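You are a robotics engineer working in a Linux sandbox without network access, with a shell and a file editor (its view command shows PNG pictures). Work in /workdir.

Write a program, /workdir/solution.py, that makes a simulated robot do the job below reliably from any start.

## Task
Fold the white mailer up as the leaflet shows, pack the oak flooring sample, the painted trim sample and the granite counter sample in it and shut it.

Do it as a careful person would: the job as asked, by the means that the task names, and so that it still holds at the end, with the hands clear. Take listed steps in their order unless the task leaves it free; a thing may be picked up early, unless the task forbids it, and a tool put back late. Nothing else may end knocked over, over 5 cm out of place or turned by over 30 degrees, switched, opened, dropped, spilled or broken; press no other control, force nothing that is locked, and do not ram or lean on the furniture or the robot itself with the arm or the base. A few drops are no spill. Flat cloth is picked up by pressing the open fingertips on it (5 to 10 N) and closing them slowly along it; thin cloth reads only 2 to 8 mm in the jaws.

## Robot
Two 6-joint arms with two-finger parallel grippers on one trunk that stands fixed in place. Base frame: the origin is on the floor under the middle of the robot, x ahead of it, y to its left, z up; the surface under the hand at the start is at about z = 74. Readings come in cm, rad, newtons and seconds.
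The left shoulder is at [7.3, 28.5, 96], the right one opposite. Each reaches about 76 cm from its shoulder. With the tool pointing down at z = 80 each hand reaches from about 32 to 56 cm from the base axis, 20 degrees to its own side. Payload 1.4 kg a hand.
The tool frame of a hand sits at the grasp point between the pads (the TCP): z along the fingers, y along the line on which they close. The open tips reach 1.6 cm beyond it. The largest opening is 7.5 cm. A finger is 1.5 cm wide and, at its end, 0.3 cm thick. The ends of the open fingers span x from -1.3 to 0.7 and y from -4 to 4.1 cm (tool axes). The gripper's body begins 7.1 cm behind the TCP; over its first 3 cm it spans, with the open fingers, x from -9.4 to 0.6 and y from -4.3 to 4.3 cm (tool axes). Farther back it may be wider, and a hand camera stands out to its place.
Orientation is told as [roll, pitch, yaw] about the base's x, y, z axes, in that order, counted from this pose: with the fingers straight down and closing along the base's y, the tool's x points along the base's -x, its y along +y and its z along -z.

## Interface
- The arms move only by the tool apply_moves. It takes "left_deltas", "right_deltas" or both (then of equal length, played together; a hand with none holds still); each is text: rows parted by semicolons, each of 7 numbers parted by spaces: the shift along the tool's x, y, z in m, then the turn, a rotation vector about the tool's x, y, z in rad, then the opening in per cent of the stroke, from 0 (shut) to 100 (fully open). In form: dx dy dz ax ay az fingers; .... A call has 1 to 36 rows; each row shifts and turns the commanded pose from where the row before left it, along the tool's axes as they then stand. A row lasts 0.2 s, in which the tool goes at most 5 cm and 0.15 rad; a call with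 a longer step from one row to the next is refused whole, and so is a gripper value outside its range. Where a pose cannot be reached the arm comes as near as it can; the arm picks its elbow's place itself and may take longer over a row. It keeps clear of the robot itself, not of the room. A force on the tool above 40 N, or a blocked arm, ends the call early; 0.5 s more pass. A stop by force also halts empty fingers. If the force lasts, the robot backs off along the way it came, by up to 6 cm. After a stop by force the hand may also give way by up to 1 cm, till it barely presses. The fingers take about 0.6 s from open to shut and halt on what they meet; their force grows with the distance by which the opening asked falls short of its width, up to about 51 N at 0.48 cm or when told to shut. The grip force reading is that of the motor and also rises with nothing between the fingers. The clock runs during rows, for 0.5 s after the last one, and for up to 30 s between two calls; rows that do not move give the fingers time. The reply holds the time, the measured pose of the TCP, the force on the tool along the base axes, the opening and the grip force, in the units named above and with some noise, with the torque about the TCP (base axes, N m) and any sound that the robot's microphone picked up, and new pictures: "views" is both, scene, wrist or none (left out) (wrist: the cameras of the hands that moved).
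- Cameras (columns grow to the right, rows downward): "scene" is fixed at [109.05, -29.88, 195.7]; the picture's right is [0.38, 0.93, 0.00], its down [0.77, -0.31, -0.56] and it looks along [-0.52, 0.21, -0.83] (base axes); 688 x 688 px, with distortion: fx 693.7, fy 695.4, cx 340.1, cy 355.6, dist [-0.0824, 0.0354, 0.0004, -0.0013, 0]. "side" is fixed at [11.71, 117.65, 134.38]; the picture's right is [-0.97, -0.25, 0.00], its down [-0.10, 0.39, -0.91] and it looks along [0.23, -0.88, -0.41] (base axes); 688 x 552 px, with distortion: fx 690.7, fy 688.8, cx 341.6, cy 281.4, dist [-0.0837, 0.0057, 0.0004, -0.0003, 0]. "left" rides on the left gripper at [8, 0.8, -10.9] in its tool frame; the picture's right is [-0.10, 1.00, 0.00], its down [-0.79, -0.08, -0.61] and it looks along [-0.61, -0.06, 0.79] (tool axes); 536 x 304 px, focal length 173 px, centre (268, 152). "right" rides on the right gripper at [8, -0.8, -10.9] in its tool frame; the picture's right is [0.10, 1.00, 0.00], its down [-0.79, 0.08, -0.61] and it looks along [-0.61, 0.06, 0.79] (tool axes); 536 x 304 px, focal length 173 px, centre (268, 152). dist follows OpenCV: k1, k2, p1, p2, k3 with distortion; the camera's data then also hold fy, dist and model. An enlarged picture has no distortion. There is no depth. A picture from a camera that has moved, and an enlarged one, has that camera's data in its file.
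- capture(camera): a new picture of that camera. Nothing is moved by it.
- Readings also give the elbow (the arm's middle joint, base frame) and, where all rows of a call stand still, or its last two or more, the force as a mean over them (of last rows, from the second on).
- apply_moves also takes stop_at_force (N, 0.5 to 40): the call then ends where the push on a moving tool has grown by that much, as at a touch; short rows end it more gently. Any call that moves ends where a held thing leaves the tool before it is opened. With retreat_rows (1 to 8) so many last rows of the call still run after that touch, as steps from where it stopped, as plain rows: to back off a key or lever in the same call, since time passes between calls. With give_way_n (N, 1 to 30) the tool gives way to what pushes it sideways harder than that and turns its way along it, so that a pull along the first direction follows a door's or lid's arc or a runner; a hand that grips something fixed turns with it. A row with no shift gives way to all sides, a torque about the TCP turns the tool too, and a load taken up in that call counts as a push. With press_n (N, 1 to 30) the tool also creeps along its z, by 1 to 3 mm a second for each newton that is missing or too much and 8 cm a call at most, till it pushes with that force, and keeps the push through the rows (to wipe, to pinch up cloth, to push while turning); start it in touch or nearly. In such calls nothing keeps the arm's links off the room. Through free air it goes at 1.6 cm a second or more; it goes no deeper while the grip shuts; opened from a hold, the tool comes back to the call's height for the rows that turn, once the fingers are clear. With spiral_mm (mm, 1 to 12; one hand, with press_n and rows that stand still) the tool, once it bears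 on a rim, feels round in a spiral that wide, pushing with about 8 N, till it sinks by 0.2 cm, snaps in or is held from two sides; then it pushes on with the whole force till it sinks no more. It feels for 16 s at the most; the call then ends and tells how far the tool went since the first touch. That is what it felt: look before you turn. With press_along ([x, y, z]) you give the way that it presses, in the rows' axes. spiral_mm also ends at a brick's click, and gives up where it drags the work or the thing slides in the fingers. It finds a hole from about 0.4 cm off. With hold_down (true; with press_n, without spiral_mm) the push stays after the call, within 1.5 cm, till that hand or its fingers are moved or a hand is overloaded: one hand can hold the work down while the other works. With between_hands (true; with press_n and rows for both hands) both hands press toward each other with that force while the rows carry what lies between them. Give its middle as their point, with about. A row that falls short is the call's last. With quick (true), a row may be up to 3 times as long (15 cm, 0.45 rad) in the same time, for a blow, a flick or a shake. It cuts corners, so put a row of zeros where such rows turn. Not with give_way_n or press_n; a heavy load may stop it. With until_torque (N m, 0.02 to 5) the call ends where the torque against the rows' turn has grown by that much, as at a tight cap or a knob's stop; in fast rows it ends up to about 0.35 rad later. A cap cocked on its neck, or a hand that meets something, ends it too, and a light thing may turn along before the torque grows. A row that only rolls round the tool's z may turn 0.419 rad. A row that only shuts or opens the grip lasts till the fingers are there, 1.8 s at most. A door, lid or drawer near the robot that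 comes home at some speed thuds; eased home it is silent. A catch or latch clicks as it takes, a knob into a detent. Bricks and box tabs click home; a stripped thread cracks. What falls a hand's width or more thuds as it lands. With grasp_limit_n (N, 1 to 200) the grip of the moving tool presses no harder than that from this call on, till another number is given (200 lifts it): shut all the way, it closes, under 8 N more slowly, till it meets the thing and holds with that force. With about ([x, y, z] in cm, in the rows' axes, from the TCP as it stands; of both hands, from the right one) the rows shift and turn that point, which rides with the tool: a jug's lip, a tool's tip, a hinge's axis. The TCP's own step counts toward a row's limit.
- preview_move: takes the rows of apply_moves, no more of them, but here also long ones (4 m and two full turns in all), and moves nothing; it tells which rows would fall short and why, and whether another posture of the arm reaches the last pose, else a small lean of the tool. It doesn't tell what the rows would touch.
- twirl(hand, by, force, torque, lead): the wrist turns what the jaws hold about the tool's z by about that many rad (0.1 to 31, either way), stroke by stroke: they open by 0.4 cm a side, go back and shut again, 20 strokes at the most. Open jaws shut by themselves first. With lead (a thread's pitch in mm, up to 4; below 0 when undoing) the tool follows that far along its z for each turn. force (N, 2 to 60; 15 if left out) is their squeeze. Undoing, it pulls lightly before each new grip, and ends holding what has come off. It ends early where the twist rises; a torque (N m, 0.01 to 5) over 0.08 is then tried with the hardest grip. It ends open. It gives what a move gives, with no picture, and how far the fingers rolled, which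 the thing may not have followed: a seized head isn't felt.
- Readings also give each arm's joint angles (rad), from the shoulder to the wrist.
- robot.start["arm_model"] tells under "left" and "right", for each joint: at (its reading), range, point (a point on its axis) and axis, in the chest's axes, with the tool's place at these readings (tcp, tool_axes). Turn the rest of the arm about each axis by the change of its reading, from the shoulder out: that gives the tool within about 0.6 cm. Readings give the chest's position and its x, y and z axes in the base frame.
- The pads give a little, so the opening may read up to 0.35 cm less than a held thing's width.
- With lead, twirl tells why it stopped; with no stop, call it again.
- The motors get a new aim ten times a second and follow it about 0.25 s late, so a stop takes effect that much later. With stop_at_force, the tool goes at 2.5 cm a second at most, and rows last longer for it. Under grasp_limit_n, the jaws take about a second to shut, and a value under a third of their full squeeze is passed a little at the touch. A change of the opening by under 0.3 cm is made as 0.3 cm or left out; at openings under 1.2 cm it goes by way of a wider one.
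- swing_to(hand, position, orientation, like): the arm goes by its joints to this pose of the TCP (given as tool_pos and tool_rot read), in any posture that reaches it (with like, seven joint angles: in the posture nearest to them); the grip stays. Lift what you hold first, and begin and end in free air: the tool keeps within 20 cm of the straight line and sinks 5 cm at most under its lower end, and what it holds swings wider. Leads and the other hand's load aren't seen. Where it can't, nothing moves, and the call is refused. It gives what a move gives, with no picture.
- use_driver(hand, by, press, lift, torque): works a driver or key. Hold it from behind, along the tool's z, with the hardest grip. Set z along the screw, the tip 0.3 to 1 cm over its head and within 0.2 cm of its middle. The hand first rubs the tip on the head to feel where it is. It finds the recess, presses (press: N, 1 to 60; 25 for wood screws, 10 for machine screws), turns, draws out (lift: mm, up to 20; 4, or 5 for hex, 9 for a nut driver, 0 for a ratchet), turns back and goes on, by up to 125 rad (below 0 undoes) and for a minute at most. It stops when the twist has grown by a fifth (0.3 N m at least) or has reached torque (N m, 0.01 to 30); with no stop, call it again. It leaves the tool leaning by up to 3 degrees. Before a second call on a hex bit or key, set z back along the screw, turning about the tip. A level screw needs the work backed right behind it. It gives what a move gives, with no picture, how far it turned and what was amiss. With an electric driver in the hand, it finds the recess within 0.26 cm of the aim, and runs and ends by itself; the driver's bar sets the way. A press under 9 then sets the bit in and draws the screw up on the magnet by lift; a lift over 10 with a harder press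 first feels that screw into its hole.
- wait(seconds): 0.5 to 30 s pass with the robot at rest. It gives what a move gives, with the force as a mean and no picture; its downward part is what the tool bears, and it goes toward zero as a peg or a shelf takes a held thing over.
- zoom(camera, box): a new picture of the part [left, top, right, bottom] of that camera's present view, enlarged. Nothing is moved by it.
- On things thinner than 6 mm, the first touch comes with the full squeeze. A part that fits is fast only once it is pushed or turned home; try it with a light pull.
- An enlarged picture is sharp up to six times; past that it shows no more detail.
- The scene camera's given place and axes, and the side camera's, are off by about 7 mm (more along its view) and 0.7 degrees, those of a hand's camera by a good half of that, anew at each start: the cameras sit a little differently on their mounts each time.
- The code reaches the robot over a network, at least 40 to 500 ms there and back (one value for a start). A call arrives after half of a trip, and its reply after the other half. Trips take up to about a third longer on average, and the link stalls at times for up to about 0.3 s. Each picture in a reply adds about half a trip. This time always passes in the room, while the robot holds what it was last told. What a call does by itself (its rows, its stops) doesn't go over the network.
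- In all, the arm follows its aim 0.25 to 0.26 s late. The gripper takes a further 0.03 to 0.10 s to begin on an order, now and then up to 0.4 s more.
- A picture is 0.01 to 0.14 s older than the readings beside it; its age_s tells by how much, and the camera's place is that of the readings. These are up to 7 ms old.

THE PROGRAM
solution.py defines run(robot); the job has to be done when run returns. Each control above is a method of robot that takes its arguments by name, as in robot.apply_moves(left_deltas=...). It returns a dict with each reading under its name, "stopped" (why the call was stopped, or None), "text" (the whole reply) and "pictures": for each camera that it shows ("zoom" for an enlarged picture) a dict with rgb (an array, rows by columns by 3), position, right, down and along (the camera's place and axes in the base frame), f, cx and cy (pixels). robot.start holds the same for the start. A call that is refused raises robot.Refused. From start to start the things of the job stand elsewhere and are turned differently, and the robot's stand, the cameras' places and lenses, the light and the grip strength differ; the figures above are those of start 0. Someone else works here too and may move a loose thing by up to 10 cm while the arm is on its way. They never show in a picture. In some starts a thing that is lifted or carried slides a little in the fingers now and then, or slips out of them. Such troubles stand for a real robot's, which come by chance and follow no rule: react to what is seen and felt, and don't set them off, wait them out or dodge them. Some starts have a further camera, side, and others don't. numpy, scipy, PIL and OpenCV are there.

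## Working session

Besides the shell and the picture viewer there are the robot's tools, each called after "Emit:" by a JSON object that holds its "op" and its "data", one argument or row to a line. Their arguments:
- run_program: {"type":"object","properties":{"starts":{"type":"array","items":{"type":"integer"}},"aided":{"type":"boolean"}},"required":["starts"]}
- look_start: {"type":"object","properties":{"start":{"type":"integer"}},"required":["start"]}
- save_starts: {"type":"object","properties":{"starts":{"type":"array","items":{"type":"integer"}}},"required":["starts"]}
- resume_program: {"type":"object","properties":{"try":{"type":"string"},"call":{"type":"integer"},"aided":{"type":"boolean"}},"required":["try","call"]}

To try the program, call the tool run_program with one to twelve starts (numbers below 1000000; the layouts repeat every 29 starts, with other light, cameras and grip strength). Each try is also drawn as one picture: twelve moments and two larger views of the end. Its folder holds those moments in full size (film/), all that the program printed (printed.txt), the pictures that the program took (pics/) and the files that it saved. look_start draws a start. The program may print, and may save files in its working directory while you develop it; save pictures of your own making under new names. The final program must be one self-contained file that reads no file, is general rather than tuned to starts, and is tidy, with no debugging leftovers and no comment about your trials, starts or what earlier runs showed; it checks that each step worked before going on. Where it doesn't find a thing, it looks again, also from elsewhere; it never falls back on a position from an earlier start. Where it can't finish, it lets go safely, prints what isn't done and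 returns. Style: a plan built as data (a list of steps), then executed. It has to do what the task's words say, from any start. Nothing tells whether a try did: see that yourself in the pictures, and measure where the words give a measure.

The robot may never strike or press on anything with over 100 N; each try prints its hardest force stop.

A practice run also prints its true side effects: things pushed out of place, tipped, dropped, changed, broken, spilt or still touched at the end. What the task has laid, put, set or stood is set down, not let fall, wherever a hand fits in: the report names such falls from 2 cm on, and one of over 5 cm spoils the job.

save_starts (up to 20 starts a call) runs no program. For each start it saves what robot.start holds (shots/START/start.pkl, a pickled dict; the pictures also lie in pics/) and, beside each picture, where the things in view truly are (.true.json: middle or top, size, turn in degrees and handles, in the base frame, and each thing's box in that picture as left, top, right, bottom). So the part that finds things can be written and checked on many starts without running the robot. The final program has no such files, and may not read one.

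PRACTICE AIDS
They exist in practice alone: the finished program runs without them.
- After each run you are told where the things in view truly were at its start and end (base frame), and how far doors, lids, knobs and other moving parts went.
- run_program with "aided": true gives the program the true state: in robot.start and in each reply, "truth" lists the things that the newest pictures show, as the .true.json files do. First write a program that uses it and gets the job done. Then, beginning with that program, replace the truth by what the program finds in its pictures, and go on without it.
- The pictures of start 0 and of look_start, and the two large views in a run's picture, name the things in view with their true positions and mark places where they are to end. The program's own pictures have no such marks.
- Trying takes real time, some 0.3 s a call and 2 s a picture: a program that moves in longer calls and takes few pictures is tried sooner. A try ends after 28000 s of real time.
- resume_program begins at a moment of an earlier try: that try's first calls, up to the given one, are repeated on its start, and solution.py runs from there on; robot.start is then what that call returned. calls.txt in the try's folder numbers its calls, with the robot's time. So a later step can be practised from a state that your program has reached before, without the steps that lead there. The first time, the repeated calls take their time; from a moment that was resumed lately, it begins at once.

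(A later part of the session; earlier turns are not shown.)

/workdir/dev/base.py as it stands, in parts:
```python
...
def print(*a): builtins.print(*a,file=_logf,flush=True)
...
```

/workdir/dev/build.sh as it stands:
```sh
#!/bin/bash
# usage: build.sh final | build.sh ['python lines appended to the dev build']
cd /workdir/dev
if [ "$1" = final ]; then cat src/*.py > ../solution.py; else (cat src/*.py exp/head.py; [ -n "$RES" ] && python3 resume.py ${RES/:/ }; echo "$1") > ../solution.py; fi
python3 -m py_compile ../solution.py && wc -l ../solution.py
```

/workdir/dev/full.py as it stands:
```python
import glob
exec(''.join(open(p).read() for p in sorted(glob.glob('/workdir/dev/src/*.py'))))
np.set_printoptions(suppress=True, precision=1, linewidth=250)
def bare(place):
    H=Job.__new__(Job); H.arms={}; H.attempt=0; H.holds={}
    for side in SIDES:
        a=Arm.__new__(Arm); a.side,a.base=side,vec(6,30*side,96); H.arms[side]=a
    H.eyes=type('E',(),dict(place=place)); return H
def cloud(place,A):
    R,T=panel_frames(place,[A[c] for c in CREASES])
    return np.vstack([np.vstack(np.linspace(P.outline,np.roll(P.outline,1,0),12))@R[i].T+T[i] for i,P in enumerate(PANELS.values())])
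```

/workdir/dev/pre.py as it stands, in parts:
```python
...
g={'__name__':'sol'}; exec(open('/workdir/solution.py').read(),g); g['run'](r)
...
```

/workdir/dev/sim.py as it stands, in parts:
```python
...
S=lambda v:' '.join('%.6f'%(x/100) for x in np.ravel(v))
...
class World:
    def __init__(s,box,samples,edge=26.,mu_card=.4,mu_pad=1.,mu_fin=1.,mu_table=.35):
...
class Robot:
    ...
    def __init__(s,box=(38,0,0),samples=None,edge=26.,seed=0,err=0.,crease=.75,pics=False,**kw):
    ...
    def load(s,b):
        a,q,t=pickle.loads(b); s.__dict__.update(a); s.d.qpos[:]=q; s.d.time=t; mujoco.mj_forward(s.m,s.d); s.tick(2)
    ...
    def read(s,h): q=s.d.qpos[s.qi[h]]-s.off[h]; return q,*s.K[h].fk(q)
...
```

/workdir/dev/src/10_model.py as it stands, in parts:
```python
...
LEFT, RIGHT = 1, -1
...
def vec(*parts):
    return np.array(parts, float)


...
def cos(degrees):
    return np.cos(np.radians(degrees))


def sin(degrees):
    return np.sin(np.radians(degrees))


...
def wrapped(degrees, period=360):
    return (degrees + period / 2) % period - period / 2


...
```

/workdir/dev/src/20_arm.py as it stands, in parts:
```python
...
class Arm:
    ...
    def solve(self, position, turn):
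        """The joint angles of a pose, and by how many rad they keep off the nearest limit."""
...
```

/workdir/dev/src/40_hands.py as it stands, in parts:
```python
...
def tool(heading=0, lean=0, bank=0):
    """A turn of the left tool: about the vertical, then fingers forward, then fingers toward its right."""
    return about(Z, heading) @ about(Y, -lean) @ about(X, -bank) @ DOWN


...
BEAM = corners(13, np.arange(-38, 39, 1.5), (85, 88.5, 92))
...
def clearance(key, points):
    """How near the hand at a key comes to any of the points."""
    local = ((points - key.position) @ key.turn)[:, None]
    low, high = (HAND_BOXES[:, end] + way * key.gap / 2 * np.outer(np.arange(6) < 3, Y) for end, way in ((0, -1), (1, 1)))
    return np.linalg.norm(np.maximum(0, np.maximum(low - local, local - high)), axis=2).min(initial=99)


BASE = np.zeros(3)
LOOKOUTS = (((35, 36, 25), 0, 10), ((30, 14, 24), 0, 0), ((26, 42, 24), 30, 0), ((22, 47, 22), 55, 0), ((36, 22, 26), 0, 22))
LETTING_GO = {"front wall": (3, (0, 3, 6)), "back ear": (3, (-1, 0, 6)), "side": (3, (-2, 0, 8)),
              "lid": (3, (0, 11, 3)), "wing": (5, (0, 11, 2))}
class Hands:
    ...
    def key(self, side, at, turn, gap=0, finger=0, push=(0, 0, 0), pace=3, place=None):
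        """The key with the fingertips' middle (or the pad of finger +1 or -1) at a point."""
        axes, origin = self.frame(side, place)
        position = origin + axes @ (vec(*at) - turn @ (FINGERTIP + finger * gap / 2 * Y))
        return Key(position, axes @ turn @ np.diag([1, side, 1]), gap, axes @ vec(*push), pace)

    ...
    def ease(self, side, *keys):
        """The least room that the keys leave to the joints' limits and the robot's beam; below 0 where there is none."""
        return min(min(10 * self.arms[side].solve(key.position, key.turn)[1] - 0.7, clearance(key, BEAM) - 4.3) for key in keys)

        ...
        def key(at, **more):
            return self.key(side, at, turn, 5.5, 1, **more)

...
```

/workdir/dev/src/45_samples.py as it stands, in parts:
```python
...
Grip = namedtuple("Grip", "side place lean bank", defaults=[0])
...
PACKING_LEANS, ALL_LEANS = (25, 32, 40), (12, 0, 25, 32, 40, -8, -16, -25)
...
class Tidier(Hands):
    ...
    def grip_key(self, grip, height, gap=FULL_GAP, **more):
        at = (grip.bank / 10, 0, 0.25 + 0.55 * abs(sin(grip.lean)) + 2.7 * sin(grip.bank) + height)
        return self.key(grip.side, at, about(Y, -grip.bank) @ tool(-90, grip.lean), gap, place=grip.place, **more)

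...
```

```bash
cd /workdir/dev; grep -n "edge" sim.py pre.py lay.py | cut -c1-260; cat pre.py | cut -c1-240; grep -n "GRID\|CELL" src/25_view.py | head; cat exp/head.py | cut -c1-220
```

```text
sim.py:19:    def __init__(s,box,samples,edge=26.,mu_card=.4,mu_pad=1.,mu_fin=1.,mu_table=.35):
sim.py:58:        st='<geom name="table" type="box" pos="%s" size="%s" contype="1" conaffinity="7" priority="1" friction="%g .001 .0001"/>'%(S([edge+45,-5,72]),S([45,62,2]),mu_table); s.meshes['table']=boxv(-45,45,-62,62,-2,2); s.col['table']=(205,145,80)
sim.py:59:        st+=G('beam',boxv(-5,13,-38,38,85,91.5),(30,30,33),'contype="1" conaffinity="1"')+G('leaflet',[(edge+47+dx+t,y,z) for dx,z in((0,74),(9,100)) for t in(0,.5) for y in(14,45)],(120,130,205),'contype="1" conaffinity="7"')
sim.py:102:    def __init__(s,box=(38,0,0),samples=None,edge=26.,seed=0,err=0.,crease=.75,pics=False,**kw):
sim.py:104:        s.w=World(box,samples,edge,**kw); s.m,s.d=m,d=s.w.m,s.w.d; i=m.joint('floor').dofadr[0]; m.dof_armature[i:i+3]=.15; m.dof_armature[i+3:i+6]=.001; mujoco.mj_setConst(m,d); s.rng=rng=np.random.default_rng(seed); s.K={h:Kin(SIDE[h]) for h in HA
pre.py:4:p,S=lay.layout(s); r=sim.Robot(box=p,samples={n:q for n,(q,_) in S.items()},edge=lay.EDGE[s],crease=1.3,pics=True,err=1.,seed=s)
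"""pre-flight: runs the built solution.py on the stand-in with a layout. usage: [N=lines] [FILM=s] pre.py START"""
import sys,os,pickle,time; sys.path.insert(0,'/workdir/dev'); import sim, numpy as np, lay
s=int(sys.argv[1]); d='/tmp/pre%d'%s; os.makedirs(d,exist_ok=True); os.chdir(d); os.system('rm -f %s/*'%d)
p,S=lay.layout(s); r=sim.Robot(box=p,samples={n:q for n,(q,_) in S.items()},edge=lay.EDGE[s],crease=1.3,pics=True,err=1.,seed=s)
r.every=float(os.environ.get('FILM',0)); t=time.time()
g={'__name__':'sol'}; exec(open('/workdir/solution.py').read(),g); g['run'](r)
os.system('cut -c1-190 log.txt | tail -%s'%os.environ.get('N','12')); print(r.near,'%.0fs'%(time.time()-t)); print({k:(round(v),r.when[k]) for k,v in r.hits.items() if v>1 and not any(w in k[0] for w in('pad','blade'))})
if r.film: r.sheet(cols=6,size=320,film=r.film[::1+len(r.film)//37])
74:CELL = 0.5
75:GRID = np.dstack([*np.meshgrid(np.arange(0, 100, CELL), np.arange(-75, 75, CELL), indexing="ij"), np.full((200, 300), TABLE)])
122:        pixels, depths = self.project(GRID + height * Z, state)
124:        near = colours[shown & (np.abs(seen_from(state[PLACE], GRID) - (11, 0)) < (23, 55)).all(2)]
130:        distances = np.linalg.norm(GRID - self.position, axis=2)


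# ================================================================ development only
import pickle, traceback, time, os
np.set_printoptions(suppress=True, precision=1, linewidth=250)
def log(*a):
    open('log.txt', 'a').write(' '.join(str(x) for x in a) + '\n')
def short(n): return ''.join(w[0] for w in n.split()) if ' ' in n else n
class Tap:
    """Records every call."""
    def __init__(s, robot): s.r = robot; s.start = robot.start; s.Refused = robot.Refused; s.n = 0; s.rec = []; s.T = {}; s.looks = []; s.t = 0; s.pics = 0; s.keep('start', {}, robot.start)
    def keep(s, name, kw, r):
        s.rec.append((name, kw, {k: v for k, v in r.items() if k != 'pictures'})); s.t = r.get('t', s.t)
        for t in r.get('truth') or []: s.T[t['name'].replace('white mailer ', '').replace('lid wing', 'wing').replace('tuck flap', 'tuck')] = (s.n, t)
    def dump(s): pickle.dump((s.rec, s.looks), open('rec.pkl', 'wb'))
    def __getattr__(s, name):
        f = getattr(s.r, name)
        def call(**kw):
            r = f(**kw); s.n += 1; s.keep(name, kw, r)
            extra = [l for l in r['text'].split('\n') if not l.startswith(('t:', 'left_', 'right_', 'chest', 'truth', 'stops so far')) and 'pics/' not in l and 'joints allow' not in l and l.strip()]
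            if extra and name not in ('zoom', 'capture'): log('     call', s.n, '|'.join(extra)[:200])
            return r
        return call
import sys
def caller():
    f = sys._getframe(2); names = []
    while f:
        if isinstance(f.f_locals.get('self'), Hands) and f.f_code.co_name not in ('look', '<genexpr>'): names.append(f.f_code.co_name)
        f = f.f_back
    return '<'.join(names[:2])
_accept, _update, _find, _perform, _run, _back = Eyes.accept, Eyes.update, Eyes.find, perform, run, Job.back_off
shown = {}
def accept(self, fit): self.last = fit; return _accept(self, fit)
def update(self, *a):
    R = self.rig.robot; prior = self.state.copy(), self.covariance.copy(); t0 = time.process_time(); ok = _update(self, *a); f = self.last; out = []
    for c in CREASES:
        v = f.state[ENTRY[c]]; n, t = R.T.get(c, (-9, {})); t = t.get('now') if n > R.n - 4 else None
        if abs(v - shown.get(c, 0)) > 6 or t is not None and abs(v - t) > 7 and abs(t - shown.get(c + 't', 0)) > 5: shown[c] = v; shown[c + 't'] = t or 0; out.append('%s=%.0f%s' % (short(c), v, '' if t is None else '(%.0
    b = R.T.get('white mailer', (0, None))[1]; d = f.state[PLACE] - vec(*b['centre'][:2], wrapped(b['yaw'] + 90)) if b else 0
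    log('  L%d c%d t%.0f %s' % (len(R.looks), R.n, R.t, caller()), 'q%.2f%s' % (f.share, '' if ok else ' LOST'), f.state[PLACE], 'd', d, *out, *(['tilt %.0f' % b['tilt']] if b and (b.get('tilt') or 0) > 3 else []), *(['c
    R.looks.append(dict(call=R.n, tag=caller(), prior=prior, state=f.state.copy(), args=a, arms={s: (m.joints.copy(), m.gap) for s, m in self.rig.arms.items()}, views=[(cv2.imencode('.jpg', v.rgb, [1, 97, cv2.IMWRITE_JPE
    return ok
def find(self, name, *a):
    ok = _find(self, name, *a); t = self.rig.robot.T.get(name, (0, None))[1]; p = self.samples.get(name, np.zeros(3))
    log('     find', name[:5], p if ok else 'NONE', *(['d', vec(*(p[:2] - t['centre'][:2]), wrapped(p[2] - t['yaw'], 180))] if t else [])); return ok
def snapshot(job):
    E = job.eyes
    return dict(arms={s: {**m.__dict__, 'key': tuple(m.key)} for s, m in job.arms.items()}, eyes={k: v for k, v in E.__dict__.items() if k not in ('rig', 'views', 'tables', 'last', 'scene')},
                scene={**E.scene, 'rgb': E.scene['rgb'].shape}, job={k: v for k, v in job.__dict__.items() if k not in ('rig', 'arms', 'eyes', 'way_back')}, shown=dict(shown))
states = {}
def perform(job, step, troubles):
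    R = job.rig.robot
    def action(job, *a):
        log('==', step.what, *(['attempt', job.attempt] if job.attempt else []), 'call', R.n, 't%.0f' % R.t)
        if step in PLAN: states[R.n] = pickle.dumps({**snapshot(job), 'step': step.what}); pickle.dump(states, open('states.pkl', 'wb'))
        try: step.action(job, *a)
        except troubles as e:
            tb = traceback.extract_tb(e.__traceback__)
            log('  TROUBLE', e, '@', '>'.join(f.name for f in tb[1:] if f.name != 'require'), 'call', R.n, *['| %s tip %s gap %.2f F %s' % (NAME[s][0], job.tip(s), m.gap, m.force) for s, m in job.arms.items()]); raise
        finally: R.dump()
        if step.action is Job.choose_places: log('     work', job.work, 'bench', job.bench)
    if STOP and step.what.startswith(STOP): raise KeyboardInterrupt
    return _perform(job, step._replace(action=action, tries=min(step.tries, TRIES)), troubles)
Eyes.accept, Eyes.update, Eyes.find = accept, update, find
STATE, STOP, TRIES = None, None, 9
def run(robot):
    R = Tap(robot)
    try:
        if STATE is None: return _run(R)
        S = pickle.loads(STATE); job = Job.__new__(Job); job.rig = Rig(R); job.arms = job.rig.arms; job.eyes = E = Eyes.__new__(Eyes); job.way_back = []
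        job.__dict__.update(S['job']); E.__dict__.update(S['eyes'], rig=job.rig, views=[], tables=[], scene={**S['scene'], 'rgb': np.zeros(S['scene']['rgb'], np.uint8)}); shown.update(S['shown'])
        for s, a in S['arms'].items(): job.arms[s].__dict__.update({**a, 'key': Key(*a['key'])})
        for step in PLAN[[p.what for p in PLAN].index(S['step']):]:
            if perform(job, step, (Trouble, robot.Refused)): return log('GAVE UP')
    except KeyboardInterrupt: log('STOP')
    except Exception: log(traceback.format_exc())
    finally: R.dump(); log('END t%.0f calls %d' % (R.t, R.n))
```

```bash
cd /workdir; grep -h "work\b" runs/06[012]_start*/log.txt | cut -c1-160 | head -40; ls runs/062_start181; sed -n 1,12p runs/062_start181/log.txt | cut -c1-260
```

```text
     work [38.  0.  0.] bench [39.  0.  0.]
     work [37.  0.  0.] bench [38.  0.  0.]
     work [36.5  0.   0. ] bench [38.  0.  0.]
     work [37.  0.  0.] bench [38.  0.  0.]
     work [34.5 -3.   0. ] bench [38.  -1.5  0. ]
     work [38.  0.  0.] bench [39.  0.  0.]
     work [36.5  0.   0. ] bench [38.  0.  0.]
     work [38.5  0.   0. ] bench [39.5  0.   0. ]
     work [38.  0.  0.] bench [39.  0.  0.]
     work [36.5  0.   0. ] bench [38.  0.  0.]
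     work [36.5  0.   0. ] bench [38.  0.  0.]
     work [37.5  0.   0. ] bench [38.5  0.   0. ]
     work [37.5  0.   0. ] bench [38.5  0.   0. ]
     work [36.5  0.   0. ] bench [38.  0.  0.]
     work [36.5  0.   0. ] bench [38.  0.  0.]
     work [36.5  0.   0. ] bench [38.  0.  0.]
     work [35.  0.  0.] bench [38.  0.  0.]
     work [36.5 -9.   0. ] bench [38.  -4.5  0. ]
     work [35.  0.  0.] bench [38.  0.  0.]
     work [35.5 -9.   0. ] bench [38.  -4.5  0. ]
     work [36.  0.  0.] bench [38.  0.  0.]
     work [34.5 -9.   0. ] bench [38.  -4.5  0. ]
     work [37.  0.  0.] bench [38.  0.  0.]
     work [36.5  0.   0. ] bench [38.  0.  0.]
     work [36.5  0.   0. ] bench [38.  0.  0.]
     work [35.  0.  0.] bench [38.  0.  0.]
     work [37.5 -1.   0. ] bench [38.5 -0.5  0. ]
     work [36.5  0.   0. ] bench [38.  0.  0.]
     work [38.  0.  0.] bench [39.  0.  0.]
     work [37.  0.  0.] bench [38.  0.  0.]
     work [36.5  0.   0. ] bench [38.  0.  0.]
     work [39.  0.  0.] bench [40.  0.  0.]
     work [35. -3.  0.] bench [38.  -1.5  0. ]
     work [38.  0.  0.] bench [39.  0.  0.]
     work [36.5  0.   0. ] bench [38.  0.  0.]
     work [38.5  0.   0. ] bench [39.5  0.   0. ]
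calls.txt
film
film.png
log.txt
pics
printed.txt
rec.pkl
solution.py
states.pkl
== find the mailer and the samples call 0 t0
  L0 c4 t3 survey<locate q0.93 [37.  -7.1 -4.9] d [0.8 0.2 0.1]
  L1 c8 t7 survey<locate q0.92 [36.5 -7.2 -4.6] d [0.3 0.1 0.4]
     find oak f [52.2 19.  13.6] d [-0.3  0.3  2.6]
     find paint [ 50.2 -33.   48.6] d [0.5 0.7 2.6]
     find grani [ 34.  -37.5 132.5] d [ 0.9  0.1 -0.5]
     work [36.5  0.   0. ] bench [38.  0.  0.]
== make room for the folding call 8 t7
  L2 c12 t11 find_sample<approach q0.92 [36.6 -7.1 -4.6] d [0.4 0.2 0.4]
     find oak f [52.3 19.  14. ] d [-0.2  0.3  3. ]
  L3 c21 t23 find_sample<shift q0.92 [36.6 -7.  -4.5] d [0.4 0.3 0.5]
     find oak f [ 48.5  32.5 180. ] d [-0.5  0.3  2. ]
```

```bash
cd /workdir/dev; sed -n 1,135p sim.py | cut -c1-330 | grep -n "table\|leaflet\|def \|meshes" | cut -c1-420; cat lay.py | cut -c1-300; sed -n 108,140p src/25_view.py
```

```text
12:def boxv(x0,x1,y0,y1,z0,z1): return np.array([(x,y,z) for x in(x0,x1) for y in(y0,y1) for z in(z0,z1)],float)
13:def cyl(a,b,r,n=10):
19:    def __init__(s,box,samples,edge=26.,mu_card=.4,mu_pad=1.,mu_fin=1.,mu_table=.35):
20:        s.meshes={}; s.col={}; 
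21:        def G(name,v,col,attr=''):
22:            s.meshes[name]=np.array(v,float); s.col[name]=col; return '<geom name="%s" type="mesh" mesh="%s" %s/>'%(name,name,attr)
23:        def arm(h):
45:        def panel(n,o0):
58:        st='<geom name="table" type="box" pos="%s" size="%s" contype="1" conaffinity="7" priority="1" friction="%g .001 .0001"/>'%(S([edge+45,-5,72]),S([45,62,2]),mu_table); s.meshes['table']=boxv(-45,45,-62,62,-2,2); s.col['table']=(205,145,80)
59:        st+=G('beam',boxv(-5,13,-38,38,85,91.5),(30,30,33),'contype="1" conaffinity="1"')+G('leaflet',[(edge+47+dx+t,y,z) for dx,z in((0,74),(9,100)) for t in(0,.5) for y in(14,45)],(120,130,205),'contype="1" conaffinity="7"')
61:        xml='<mujoco><compiler angle="radian"/><option timestep=".002" integrator="implicitfast" cone="elliptic" impratio="20"><flag multiccd="enable"/></option><default><geom solref=".005 1" solimp=".99 .999 .0003"/></default><asset>'+''.join('<mesh name="%s" vertex="%s"/>'%(n,S(v)) for n,v in s.meshes.items() if n!='table')+'<
63:        for n,v in s.meshes.items():
70:    def pose(s,n):
72:        if n=='table': return s.d.geom_xpos[g.id]*100,np.eye(3)
74:    def draw(s,pos,C,f,W,H,cx=None,cy=None,lines=True):
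102:    def __init__(s,box=(38,0,0),samples=None,edge=26.,seed=0,err=0.,crease=.75,pics=False,**kw):
113:        s.own={h:[m.geom(g).id for g in s.w.meshes if g[0]==h[0] and m.geom(g).contype[0] in(2,4) and g[1:] not in('sh','up','elb','ppad','npad')] for h in HANDS}
116:    def save(s): return pickle.dumps(({k:getattr(s,k) for k in s.STATE},s.d.qpos.copy(),s.d.time))
117:    def load(s,b):
119:    def angles(s): return dict(zip(s.cn,np.degrees(s.d.qpos[s.cq])))
120:    def tick(s,n=1):
"""layout facts + clearance of blank poses"""
import json,glob,sys,numpy as np,cv2
exec(open('/workdir/dev/src/10_model.py').read())
EDGE={**dict.fromkeys((1,2,3,8,15,27,19),16),**dict.fromkeys((0,4,7,13,26,28),21),**dict.fromkeys((6,10,17,21,22,24,25),26.3),**dict.fromkeys((5,9,11,12,14,16,18,20,23),31.3)}
def layout(s):
    T={}
    for f in glob.glob('/workdir/shots/%d/pics/*.true.json'%s):
        d=json.load(open(f)); d=d if isinstance(d,list) else d.get('things',d)
        for t in d: T[t['name']]=t
    b=T['white mailer']; return vec(*b['centre'][:2],wrapped(b['yaw']+90)),{n:(vec(*t['centre'][:2],t['yaw']),t['size']) for n,t in T.items() if 'sample' in n}
def put(p,pts): return np.asarray(pts)[:,:2]@about(Z,p[2])[:2,:2].T+p[:2]
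def rect(size): return np.array([(a*size[0]/2,b*size[1]/2) for a,b in((1,1),(-1,1),(-1,-1),(1,-1))])
def clear(p,S):
    out={}
    for n,(q,size) in S.items():
        r=put(q,rect(size)); pts=np.vstack([np.linspace(a,b,8) for a,b in zip(r,np.roll(r,1,0))])
        out[n[:3]]=round(min(-cv2.pointPolygonTest(put(p,P.outline).astype('f4'),tuple(x),True) for P in PANELS.values() for x in pts),1)
    return out
if __name__=='__main__':
    for s,goal in eval(sys.argv[1]):
        p,S=layout(s); C=[clear(q,S) for q in np.linspace(p,vec(*goal),8)]
        print(s,EDGE[s],p,goal,{k:min(c[k] for c in C) for k in C[0]},C[-1])
                cv2.polylines(covered, [hull], True, 1, int(min(40, 5 + 2 * margin * self.f / np.abs(depths).mean())))
                np.minimum(self.open_depth, depths.min() - 1.5, out=self.open_depth, where=covered > 0)

    def sample(self, image, pixels, blend=cv2.INTER_LINEAR):
        """The image's values at a table of pixels; zero beside it."""
        if not pixels.size:
            return np.zeros(pixels.shape[:2] + image.shape[2:])
        return cv2.remap(image, np.float32(pixels), None, blend)

    def shows(self, pixels, depths):
        return (depths > 2) & (depths < self.sample(self.open_depth, pixels, cv2.INTER_NEAREST))

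    def table(self, state, height):
        """The table's cells at a height: their blueness, greenness and brightness beside the wood's, and their weights."""
        pixels, depths = self.project(GRID + height * Z, state)
        colours, shown = self.sample(self.colours, pixels), self.shows(pixels, depths)
        near = colours[shown & (np.abs(seen_from(state[PLACE], GRID) - (11, 0)) < (23, 55)).all(2)]
        if len(near) < 500:
            return colours, np.zeros(shown.shape)
        near = near[near[:, 2] > np.median(near[:, 2]) - 0.5]
        warmest = np.sort(near[:, 0])[min(len(near) // 4, 500)]
        wood = np.median(near[near[:, 0] < warmest + 0.17], 0)
        distances = np.linalg.norm(GRID - self.position, axis=2)
        return colours - wood, shown * np.minimum(8, self.f / distances * (self.position[2] - TABLE) / distances)

    def sight(self, state, chosen):
        """Works out where the chosen marks should show, on the card's face toward the camera."""
        turns, shifts = panel_frames(state[PLACE], state[ANGLES])
        position, axes = self.camera(state)
        bends = np.r_[0, state[ANGLES]][MARK_PANEL] * MARK_CREASE
        marks = np.flatnonzero(chosen & (~MARK_CREASE | (np.abs(bends) > 25)))
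        panels, eyes = MARK_PANEL[marks], np.einsum("nji,nj->ni", turns, position - shifts)
        face = np.sign(eyes[panels, 2:] - CARD / 2) * CARD / 2
```

```bash
cd /workdir/dev; python3 - <<'E'
s=open('sim.py').read()
s=s.replace("def __init__(s,box,samples,edge=26.,mu_card","def __init__(s,box,samples,edge=26.,skew=0.,mu_card")
s=s.replace("""st='<geom name="table" type="box" pos="%s" size="%s" contype="1" conaffinity="7" priority="1" friction="%g .001 .0001"/>'%(S([edge+45,-5,72]),S([45,62,2]),mu_table)""",
"""a=np.radians(skew); s.TR=TR=np.array([[np.cos(a),-np.sin(a),0],[np.sin(a),np.cos(a),0],[0,0,1]]); st='<geom name="table" type="box" pos="%s" euler="0 0 %g" size="%s" contype="1" conaffinity="7" priority="1" friction="%g .001 .0001"/>'%(S(TR@[edge+45,5 if skew else -5,72]),a,S([45,62,2]),mu_table)""")
s=s.replace("[(edge+47+dx+t,y,z) for dx,z","[TR@(edge+47+dx+t,y,z) for dx,z")
s=s.replace("return s.d.geom_xpos[g.id]*100,np.eye(3)","return s.d.geom_xpos[g.id]*100,s.TR")
open('sim.py','w').write(s)
s=open('pre.py').read()
s=s.replace("edge=lay.EDGE[s],","edge=29.5 if s==19 else lay.EDGE[s],skew=-47 if s==19 else 0,")
open('pre.py','w').write(s)
E
ls /workdir/runs | grep -E "start(19|106|48|77)$"; cat /workdir/runs/045_start106/log.txt | cut -c1-200; python3 - <<'E'
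import json,glob
for s in (19,48,77,135,164):
    for f in sorted(glob.glob('/workdir/shots/%d/pics/*.true.json'%s)):
        d=json.load(open(f)); d=d if isinstance(d,list) else d.get('things',d)
        print(s,f.split('/')[-1],[(t['name'][:12],t['centre'][:2],t.get('yaw')) for t in d if 'sample' in t['name'] or t['name']=='white mailer' or 'mailer' not in t['name']])
E
```

```text
043_start19
045_start106
== find the mailer and the samples call 0 t0
  L0 c4 t4 survey<locate q0.84 [ 36. -24. -46.] d [-0.2  0.5  1. ] riw=49(0)
  L1 c8 t10 survey<locate q0.84 [ 35.8 -24.2 -45.6] d [-0.4  0.3  1.4]
     find oak f [ 70.3 -19.3  30. ] d [-0.5  1.2 -2. ]
     find paint [ 38.7 -55.  156. ] d [0.2 0.9 2. ]
     find grani NONE d [-8.7 46.8 77. ]
  L2 c12 t16 survey<locate q0.79 [ 35.8 -23.9 -46. ] d [-0.4  0.6  1. ]
     find oak f [ 70.1 -19.3  29.2] d [-0.7  1.2 -2.8]
     find paint [ 38.7 -55.  156. ] d [0.2 0.9 2. ]
     find grani NONE d [-8.7 46.8 77. ]
  L3 c16 t21 survey<locate q0.79 [ 35.8 -23.9 -45.9] d [-0.4  0.6  1.1]
     find oak f [ 70.1 -19.3  29.2] d [-0.7  1.2 -2.8]
     find paint [ 38.7 -55.  156. ] d [0.2 0.9 2. ]
     find grani NONE d [-8.7 46.8 77. ]
  L4 c20 t28 survey<locate q0.83 [ 35.9 -23.9 -45.8] d [-0.3  0.6  1.2]
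     find oak f [ 70.1 -19.3  29.2] d [-0.7  1.2 -2.8]
     find paint [ 38.7 -55.  156. ] d [0.2 0.9 2. ]
     find grani NONE d [-8.7 46.8 77. ]
  TROUBLE no sight of the granite counter sample @ choose_places>locate call 20 | l tip [-32.8  32.1  26.6] gap 7.50 F [ 0.1 -0.3 -0.1] | r tip [-1.7 -1.1 26.2] gap 7.50 F [ 0.6 -0.1 -1.1]
  L5 c23 t28 back_off q0.82 [ 35.9 -23.9 -45.9] d [-0.3  0.6  1.1]
== find the mailer and the samples attempt 1 call 23 t28
  L6 c27 t36 survey<locate q0.84 [ 35.9 -23.8 -45.5] d [-0.3  0.7  1.5]
  L7 c31 t40 survey<locate q0.84 [ 35.8 -23.8 -45.4] d [-0.4  0.7  1.6]
     find oak f [ 70.2 -18.9  28.8] d [-0.5  1.6 -3.2]
     find paint [ 38.9 -54.9 155. ] d [0.4 1.  1. ]
     find grani NONE d [-8.7 46.8 77. ]
  L8 c35 t46 survey<locate q0.80 [ 35.8 -23.6 -45.5] d [-0.4  0.9  1.5]
     find oak f [ 70.1 -18.8  30. ] d [-0.7  1.7 -2. ]
     find paint [ 38.8 -54.8 155.8] d [0.3 1.1 1.8]
     find grani NONE d [-8.7 46.8 77. ]
  L9 c39 t51 survey<locate q0.78 [ 35.9 -23.7 -45.4] d [-0.3  0.8  1.6] rfe=9(-0) riw=1(0)
     find oak f [ 70.  -18.8  30. ] d [-0.8  1.8 -2. ]
     find paint [ 38.8 -54.8 155.8] d [0.3 1.1 1.8]
     find grani NONE d [-8.7 46.8 77. ]
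  L10 c43 t58 survey<locate q0.84 [ 35.9 -23.6 -45.3] d [-0.3  0.9  1.7] riw=52
     find oak f [ 70.  -18.8  30. ] d [-0.8  1.8 -2. ]
     find paint [ 38.9 -54.7 156.1] d [0.4 1.2 2.1]
     find grani NONE d [-8.7 46.8 77. ]
  TROUBLE no sight of the granite counter sample @ choose_places>locate call 43 | l tip [-32.3  31.9  26.5] gap 7.50 F [ 1.7 -0.4  0.8] | r tip [-1.5 -1.3 26. ] gap 7.50 F [-0.2 -0.6 -0.6]
== let go call 43 t58
END t58 calls 43
19 000_left.true.json [('white mailer', [36.2, -24.5], -137.0), ('oak flooring', [70.8, -20.5], -148.0), ('painted trim', [38.5, -55.9], -26.0), ('granite coun', [8.7, -46.8], -77.0)]
19 000_right.true.json [('white mailer', [36.2, -24.5], -137.0), ('oak flooring', [70.8, -20.5], -148.0), ('painted trim', [38.5, -55.9], -26.0), ('granite coun', [8.7, -46.8], -77.0)]
19 000_scene.true.json [('white mailer', [36.2, -24.5], -137.0), ('oak flooring', [70.8, -20.5], -148.0), ('painted trim', [38.5, -55.9], -26.0), ('granite coun', [8.7, -46.8], -77.0)]
19 000_side.true.json [('white mailer', [36.2, -24.5], -137.0), ('oak flooring', [70.8, -20.5], -148.0), ('painted trim', [38.5, -55.9], -26.0), ('granite coun', [8.7, -46.8], -77.0)]
48 000_left.true.json [('white mailer', [36.2, -24.5], -137.0), ('oak flooring', [70.7, -20.5], -148.0), ('painted trim', [38.5, -55.9], -26.0), ('granite coun', [8.7, -46.8], -77.0)]
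48 000_right.true.json [('white mailer', [36.2, -24.5], -137.0), ('oak flooring', [70.7, -20.5], -148.0), ('painted trim', [38.5, -55.9], -26.0), ('granite coun', [8.7, -46.8], -77.0)]
48 000_scene.true.json [('white mailer', [36.2, -24.5], -137.0), ('oak flooring', [70.7, -20.5], -148.0), ('painted trim', [38.5, -55.9], -26.0), ('granite coun', [8.7, -46.8], -77.0)]
48 000_side.true.json [('white mailer', [36.2, -24.5], -137.0), ('oak flooring', [70.7, -20.5], -148.0), ('painted trim', [38.5, -55.9], -26.0), ('granite coun', [8.7, -46.8], -77.0)]
77 000_left.true.json [('white mailer', [36.2, -24.5], -137.0), ('oak flooring', [70.8, -20.5], -148.0), ('painted trim', [38.5, -55.9], -26.0), ('granite coun', [8.7, -46.8], -77.0)]
77 000_right.true.json [('white mailer', [36.2, -24.5], -137.0), ('oak flooring', [70.8, -20.5], -148.0), ('painted trim', [38.5, -55.9], -26.0), ('granite coun', [8.7, -46.8], -77.0)]
77 000_scene.true.json [('white mailer', [36.2, -24.5], -137.0), ('oak flooring', [70.8, -20.5], -148.0), ('painted trim', [38.5, -55.9], -26.0), ('granite coun', [8.7, -46.8], -77.0)]
77 000_side.true.json [('white mailer', [36.2, -24.5], -137.0), ('oak flooring', [70.8, -20.5], -148.0), ('painted trim', [38.5, -55.9], -26.0), ('granite coun', [8.7, -46.8], -77.0)]
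135 000_left.true.json [('white mailer', [36.2, -24.5], -137.0), ('oak flooring', [70.8, -20.5], -148.0), ('painted trim', [38.5, -55.9], -26.0)]
135 000_right.true.json [('white mailer', [36.2, -24.5], -137.0), ('oak flooring', [70.8, -20.5], -148.0), ('painted trim', [38.5, -55.9], -26.0)]
135 000_scene.true.json [('white mailer', [36.2, -24.5], -137.0), ('oak flooring', [70.8, -20.5], -148.0), ('painted trim', [38.5, -55.9], -26.0)]
135 000_side.true.json [('white mailer', [36.2, -24.5], -137.0), ('oak flooring', [70.8, -20.5], -148.0), ('painted trim', [38.5, -55.9], -26.0)]
164 000_left.true.json [('white mailer', [36.2, -24.5], -137.0), ('oak flooring', [70.7, -20.5], -148.0), ('painted trim', [38.5, -55.9], -26.0), ('granite coun', [8.7, -46.8], -77.0)]
164 000_right.true.json [('white mailer', [36.2, -24.5], -137.0), ('oak flooring', [70.7, -20.5], -148.0), ('painted trim', [38.5, -55.9], -26.0), ('granite coun', [8.7, -46.8], -77.0)]
164 000_scene.true.json [('white mailer', [36.2, -24.5], -137.0), ('oak flooring', [70.7, -20.5], -148.0), ('painted trim', [38.5, -55.9], -26.0), ('granite coun', [8.7, -46.8], -77.0)]
164 000_side.true.json [('white mailer', [36.2, -24.5], -137.0), ('oak flooring', [70.7, -20.5], -148.0), ('painted trim', [38.5, -55.9], -26.0), ('granite coun', [8.7, -46.8], -77.0)]
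```

```bash
cd /workdir/dev; python3 - <<'E'
from full import *
H=bare(vec(38,0,0))
for at,h,l in [((13,49,24),80,-10),((14,50,24),85,-12),((12,52,22),80,-15),((16,50,24),70,-15)]:
    k=H.key(RIGHT,at,tool(h,l),7.5,place=BASE); print(at,h,l,round(H.ease(RIGHT,k),1),np.degrees(H.arms[RIGHT].solve(k.position,k.turn)[0]),k.position+k.turn@vec(8,0,-10.9))
for yaw in(-77,):
  for lean in ALL_LEANS:
    for t in(90,-90):
        g=Grip(RIGHT,vec(8.7,-46.8,wrapped(yaw+t+90)-90),lean); k=H.grip_key(g,0); print(lean,t,round(H.ease(RIGHT,k,k._replace(position=k.position+6*Z)),1),end=' | ')
E
python3 - <<'E'
s=open('/workdir/dev/src/40_hands.py').read()
s=s.replace("""LOOKOUTS = (((35, 36, 25), 0, 10), ((30, 14, 24), 0, 0), ((26, 42, 24), 30, 0), ((22, 47, 22), 55, 0), ((36, 22, 26), 0, 22))""",
"""LOOKOUTS = (((35, 36, 25), 0, 10), ((30, 14, 24), 0, 0), ((26, 42, 24), 30, 0), ((22, 47, 22), 55, 0),
            ((13, 49, 24), 80, -10), ((36, 22, 26), 0, 22))""")
open('/workdir/dev/src/40_hands.py','w').write(s)
E
./build.sh "TRIES=1; STOP='make room'"
```

```text
(13, 49, 24) 80 -10 -0.4 [-72.5   3.8  99.7  86.4  -1.3   7.3] [ 12.  -43.4 111.7]
(14, 50, 24) 85 -12 -0.7 [-72.8   8.   95.7  88.   -2.5  12. ] [ 13.5 -44.8 111.9]
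(12, 52, 22) 80 -15 -0.5 [-76.2  14.3  93.9  86.7  -1.    3.6] [ 11.2 -47.6 110.1]
(16, 50, 24) 70 -15 -1.2 [-65.3  13.1  90.9  90.9  -1.2   4.5] [ 14.5 -45.8 112.1]
12 90 -10.8 | 12 -90 0.1 | 0 90 -10.6 | 0 -90 0.1 | 25 90 -11.0 | 25 -90 -1.3 | 32 90 -11.1 | 32 -90 -1.8 | 40 90 -11.2 | 40 -90 -3.2 | -8 90 -10.4 | -8 -90 0.1 | -16 90 -10.1 | -16 -90 0.3 | -25 90 -12.0 | -25 -90 1.7 | 2002 ../solution.py
```

```bash
cd /workdir/dev; python3 - <<'E'
from full import *
H=bare(vec(38,0,0))
for at,h,l in [((12,46,23),75,0),((13,47,23),75,0),((13,46,22),75,4),((22,47,22),55,0)]:
    k=H.key(RIGHT,at,tool(h,l),7.5,place=BASE); print(at,h,l,round(H.ease(RIGHT,k),1),np.degrees(H.arms[RIGHT].solve(k.position,k.turn)[0]),k.position+k.turn@vec(8,0,-10.9),clearance(k,BEAM))
E
sed -i 's/((13, 49, 24), 80, -10)/((13, 47, 23), 75, 0)/' src/40_hands.py; ./build.sh "TRIES=1; STOP='make room'"
```

```text
(12, 46, 23) 75 0 1.0 [-70.6 -12.5 114.3  78.2  -0.    4.4] [  9.9 -38.3 109.5] 8.495733937745328
(13, 47, 23) 75 0 1.1 [-69.1  -9.7 112.1  77.6  -0.    5.9] [ 10.9 -39.3 109.5] 9.5132554853398
(13, 46, 22) 75 4 1.9 [-67.7 -15.7 118.4  73.3   0.5   7.3] [ 10.7 -37.4 107.9] 8.15399792762451
(22, 47, 22) 55 0 1.7 [-48.1   1.1 104.4  74.5  -0.    6.9] [ 17.4 -40.4 108.5] 12.587042333000479
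2002 ../solution.py
```

Emit:
{"op": "run_program", "data": {
  "starts": [19,135],
  "aided": true
}}

```text
start 19: the program ran to its end; ended at 35 s after 24 calls; force stops 0; side effects: none; picture: runs/063_start19/film.png
truly, at the start (base frame, cm): white mailer middle [36.2, -24.5, 74.1], turned -137.0 degrees; oak flooring sample middle [70.8, -20.5, 74.8], turned -148.0 degrees; white mailer inside top [36.5, -24.8, 74.3], turned -137.0 degrees; painted trim sample middle [38.5, -55.9, 74.8], turned -26.0 degrees; granite counter sample middle [8.7, -46.8, 74.8], turned -77.0 degrees; white mailer left front ear middle [38.5, -10.3, 74.1], turned to -0.0 degrees (shut 90.0, open 0.0); white mailer front wall middle [30.1, -18.0, 74.1], turned to 0.0 degrees (shut 90.0, open 0.0); white mailer right inner wall middle [21.1, -38.6, 74.1], turned to 0.0 degrees (shut 90.0, open 0.0); white mailer left outer wall middle [45.7, -15.7, 74.1], turned to -0.0 degrees (shut 90.0, open 0.0); white mailer left wall top middle [48.5, -13.1, 74.1], turned to 0.0 degrees (shut 90.0, open 0.0); white mailer left inner wall middle [51.3, -10.5, 74.1], turned to 0.0 degrees (shut 90.0, open 0.0); white mailer right wall top middle [23.9, -36.0, 74.1], turned to 0.0 degrees (shut 90.0, open 0.0); white mailer right front ear middle [21.9, -25.9, 74.1], turned to -0.0 degrees (shut 90.0, open 0.0); white mailer right outer wall middle [26.8, -33.3, 74.1], turned to -0.0 degrees (shut 90.0, open 0.0); white mailer right back ear middle [33.9, -38.7, 74.1], turned to 0.0 degrees (shut 90.0, open 0.0); white mailer right lid wing middle [40.3, -44.9, 74.1], turned to 0.0 degrees (shut 90.0, open 0.0)
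truly, at the end (base frame, cm): white mailer middle [36.2, -24.5, 74.1], turned -137.0 degrees; oak flooring sample middle [70.8, -20.5, 74.8], turned -148.0 degrees; white mailer inside top [36.5, -24.8, 74.3], turned -137.0 degrees; painted trim sample middle [38.5, -55.9, 74.8], turned -26.0 degrees; granite counter sample middle [8.7, -46.8, 74.8], turned -77.0 degrees; white mailer front wall middle [30.1, -18.0, 74.1], turned to 0.0 degrees (shut 90.0, open 0.0); white mailer back wall middle [42.3, -31.1, 74.1], turned to -0.0 degrees (shut 90.0, open 0.0); white mailer left outer wall middle [45.7, -15.7, 74.1], turned to -0.0 degrees (shut 90.0, open 0.0); white mailer left front ear middle [38.5, -10.3, 74.1], turned to -0.0 degrees (shut 90.0, open 0.0); white mailer right front ear middle [21.9, -25.9, 74.1], turned to -0.0 degrees (shut 90.0, open 0.0); white mailer right outer wall middle [26.8, -33.3, 74.1], turned to -0.0 degrees (shut 90.0, open 0.0); white mailer left back ear middle [50.6, -23.2, 74.1], turned to 0.0 degrees (shut 90.0, open 0.0); white mailer right back ear middle [33.9, -38.7, 74.1], turned to 0.0 degrees (shut 90.0, open 0.0); white mailer left wall top middle [48.5, -13.1, 74.1], turned to 0.0 degrees (shut 90.0, open 0.0); white mailer right wall top middle [23.9, -36.0, 74.1], turned to 0.0 degrees (shut 90.0, open 0.0); white mailer lid middle [48.3, -37.5, 74.1], turned to -0.0 degrees (shut 90.0, open 0.0)
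truly, parts that move: white mailer left front ear turns from 90 (shut) to 0 (open) degrees: -0 at the start, -0 to -0 on the way, -0 at the end; white mailer front wall turns from 90 (shut) to 0 (open) degrees: 0 at the start, 0 to 0 on the way, 0 at the end; white mailer right inner wall turns from 90 (shut) to 0 (open) degrees: 0 at the start, 0 to 0 on the way, 0 at the end; white mailer left outer wall turns from 90 (shut) to 0 (open) degrees: -0 at the start, -0 to -0 on the way, -0 at the end; white mailer left wall top turns from 90 (shut) to 0 (open) degrees: 0 at the start, 0 to 0 on the way, 0 at the end; white mailer left inner wall turns from 90 (shut) to 0 (open) degrees: 0 at the start, 0 to 0 on the way, 0 at the end; white mailer right wall top turns from 90 (shut) to 0 (open) degrees: 0 at the start, 0 to 0 on the way, 0 at the end; white mailer right front ear turns from 90 (shut) to 0 (open) degrees: -0 at the start, -0 to -0 on the way, -0 at the end
Could not find the mailer and the samples: no sight of the granite counter sample. Not done: find the mailer and the samples; make room for the folding; lay out the blank; crease the left back ear; crease the left inner wall; crease the right back ear; crease the right inner wall; stand the front wall up; fold the right front ear in; fold the left front ear in; raise the back wall; roll the left side over and lock it; roll the right side over and lock it; stand the box free; pack the oak flooring sample; pack the painted trim sample; pack the granite counter sample; fold the tuck; fold the wings; shut the lid.

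start 135: the program ran to its end; ended at 30 s after 24 calls; force stops 0; side effects: none; picture: runs/063_start135/film.png
truly, at the start (base frame, cm): white mailer middle [36.2, -24.5, 74.1], turned -137.0 degrees; oak flooring sample middle [70.8, -20.5, 74.8], turned -148.0 degrees; white mailer inside top [36.5, -24.8, 74.3], turned -137.0 degrees; painted trim sample middle [38.5, -55.9, 74.8], turned -26.0 degrees; white mailer right outer wall middle [26.8, -33.3, 74.1], turned to -0.0 degrees (shut 90.0, open 0.0); white mailer right front ear middle [21.9, -25.9, 74.1], turned to -0.0 degrees (shut 90.0, open 0.0); white mailer right wall top middle [23.9, -36.0, 74.1], turned to 0.0 degrees (shut 90.0, open 0.0); white mailer front wall middle [30.1, -18.0, 74.1], turned to 0.0 degrees (shut 90.0, open 0.0); white mailer right inner wall middle [21.1, -38.6, 74.1], turned to 0.0 degrees (shut 90.0, open 0.0); white mailer right back ear middle [33.9, -38.7, 74.1], turned to 0.0 degrees (shut 90.0, open 0.0); white mailer left front ear middle [38.5, -10.3, 74.1], turned to -0.0 degrees (shut 90.0, open 0.0); white mailer back wall middle [42.3, -31.1, 74.1], turned to -0.0 degrees (shut 90.0, open 0.0); white mailer right lid wing middle [40.3, -44.9, 74.1], turned to 0.0 degrees (shut 90.0, open 0.0); white mailer left outer wall middle [45.7, -15.7, 74.1], turned to -0.0 degrees (shut 90.0, open 0.0); white mailer lid middle [48.3, -37.5, 74.1], turned to -0.0 degrees (shut 90.0, open 0.0); white mailer left wall top middle [48.5, -13.1, 74.1], turned to 0.0 degrees (shut 90.0, open 0.0)
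truly, at the end (base frame, cm): white mailer middle [36.2, -24.5, 74.1], turned -137.0 degrees; oak flooring sample middle [70.8, -20.5, 74.8], turned -148.0 degrees; white mailer inside top [36.5, -24.8, 74.3], turned -137.0 degrees; painted trim sample middle [38.5, -55.9, 74.8], turned -26.0 degrees; white mailer front wall middle [30.1, -18.0, 74.1], turned to 0.0 degrees (shut 90.0, open 0.0); white mailer back wall middle [42.3, -31.1, 74.1], turned to -0.0 degrees (shut 90.0, open 0.0); white mailer left front ear middle [38.5, -10.3, 74.1], turned to -0.0 degrees (shut 90.0, open 0.0); white mailer left outer wall middle [45.7, -15.7, 74.1], turned to -0.0 degrees (shut 90.0, open 0.0); white mailer right front ear middle [21.9, -25.9, 74.1], turned to -0.0 degrees (shut 90.0, open 0.0); white mailer right outer wall middle [26.8, -33.3, 74.1], turned to -0.0 degrees (shut 90.0, open 0.0); white mailer left back ear middle [50.6, -23.2, 74.1], turned to 0.0 degrees (shut 90.0, open 0.0); white mailer right back ear middle [33.9, -38.7, 74.1], turned to 0.0 degrees (shut 90.0, open 0.0); white mailer left wall top middle [48.5, -13.1, 74.1], turned to 0.0 degrees (shut 90.0, open 0.0); white mailer right wall top middle [23.9, -36.0, 74.1], turned to 0.0 degrees (shut 90.0, open 0.0); white mailer lid middle [48.3, -37.5, 74.1], turned to -0.0 degrees (shut 90.0, open 0.0); white mailer left inner wall middle [51.3, -10.5, 74.1], turned to 0.0 degrees (shut 90.0, open 0.0)
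truly, parts that move: white mailer right outer wall turns from 90 (shut) to 0 (open) degrees: -0 at the start, -0 to -0 on the way, -0 at the end; white mailer right front ear turns from 90 (shut) to 0 (open) degrees: -0 at the start, -0 to -0 on the way, -0 at the end; white mailer right wall top turns from 90 (shut) to 0 (open) degrees: 0 at the start, 0 to 0 on the way, 0 at the end; white mailer front wall turns from 90 (shut) to 0 (open) degrees: 0 at the start, 0 to 0 on the way, 0 at the end; white mailer right inner wall turns from 90 (shut) to 0 (open) degrees: 0 at the start, 0 to 0 on the way, 0 at the end; white mailer right back ear turns from 90 (shut) to 0 (open) degrees: 0 at the start, 0 to 0 on the way, 0 at the end; white mailer left front ear turns from 90 (shut) to 0 (open) degrees: -0 at the start, -0 to -0 on the way, -0 at the end; white mailer back wall turns from 90 (shut) to 0 (open) degrees: -0 at the start, -0 to -0 on the way, -0 at the end
Could not find the mailer and the samples: no sight of the granite counter sample. Not done: find the mailer and the samples; make room for the folding; lay out the blank; crease the left back ear; crease the left inner wall; crease the right back ear; crease the right inner wall; stand the front wall up; fold the right front ear in; fold the left front ear in; raise the back wall; roll the left side over and lock it; roll the right side over and lock it; stand the box free; pack the oak flooring sample; pack the painted trim sample; pack the granite counter sample; fold the tuck; fold the wings; shut the lid.
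```

```bash
cd /workdir; grep -v "oak\|paint" runs/063_start19/log.txt | cut -c1-150; ls runs/063_start19/pics | tail -20 | tr '\n' ' '; python3 - <<'E'
import cv2,glob,numpy as np
ims=[]
for s in (19,135):
    f=sorted(glob.glob('/workdir/runs/063_start%d/pics/*right.png'%s))
    ims.append(np.hstack([cv2.imread(x) for x in f[-3:-1]]))
cv2.imwrite('/workdir/pics/m.png',np.vstack(ims))
E
```

```text
== find the mailer and the samples call 0 t0
  L0 c4 t4 survey<locate q0.87 [ 36.4 -24.1 -46.5] d [0.2 0.4 0.5]
  L1 c8 t10 survey<locate q0.86 [ 35.9 -24.2 -45.9] d [-0.3  0.3  1.1]
     find grani NONE d [-8.7 46.8 77. ]
  L2 c12 t16 survey<locate q0.89 [ 36.  -24.1 -46.2] d [-0.2  0.4  0.8]
     find grani NONE d [-8.7 46.8 77. ]
  L3 c16 t21 survey<locate q0.91 [ 36.  -24.1 -46.2] d [-0.2  0.4  0.8]
     find grani NONE d [-8.7 46.8 77. ]
  L4 c20 t26 survey<locate q0.89 [ 36.  -24.  -46.1] d [-0.2  0.5  0.9]
     find grani NONE d [-8.7 46.8 77. ]
  L5 c24 t32 survey<locate q0.88 [ 36.  -23.9 -46.1] d [-0.2  0.6  0.9]
     find grani NONE d [-8.7 46.8 77. ]
  TROUBLE no sight of the granite counter sample @ choose_places>locate call 24 | l tip [-32.7  31.8  26.3] gap 7.50 F [-1.8 -0.1 -0.3] | r tip [-1.5 
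== let go call 24 t32
END t32 calls 24
015_zoom.json 015_zoom.png 017_left.json 017_left.png 018_right.json 018_right.png 020_zoom.json 020_zoom.png 022_left.json 022_left.png 023_right.json 023_right.png 024_zoom.json 024_zoom.png 028_left.json 028_left.png 029_right.json 029_right.png 030_zoom.json 030_zoom.png 
```

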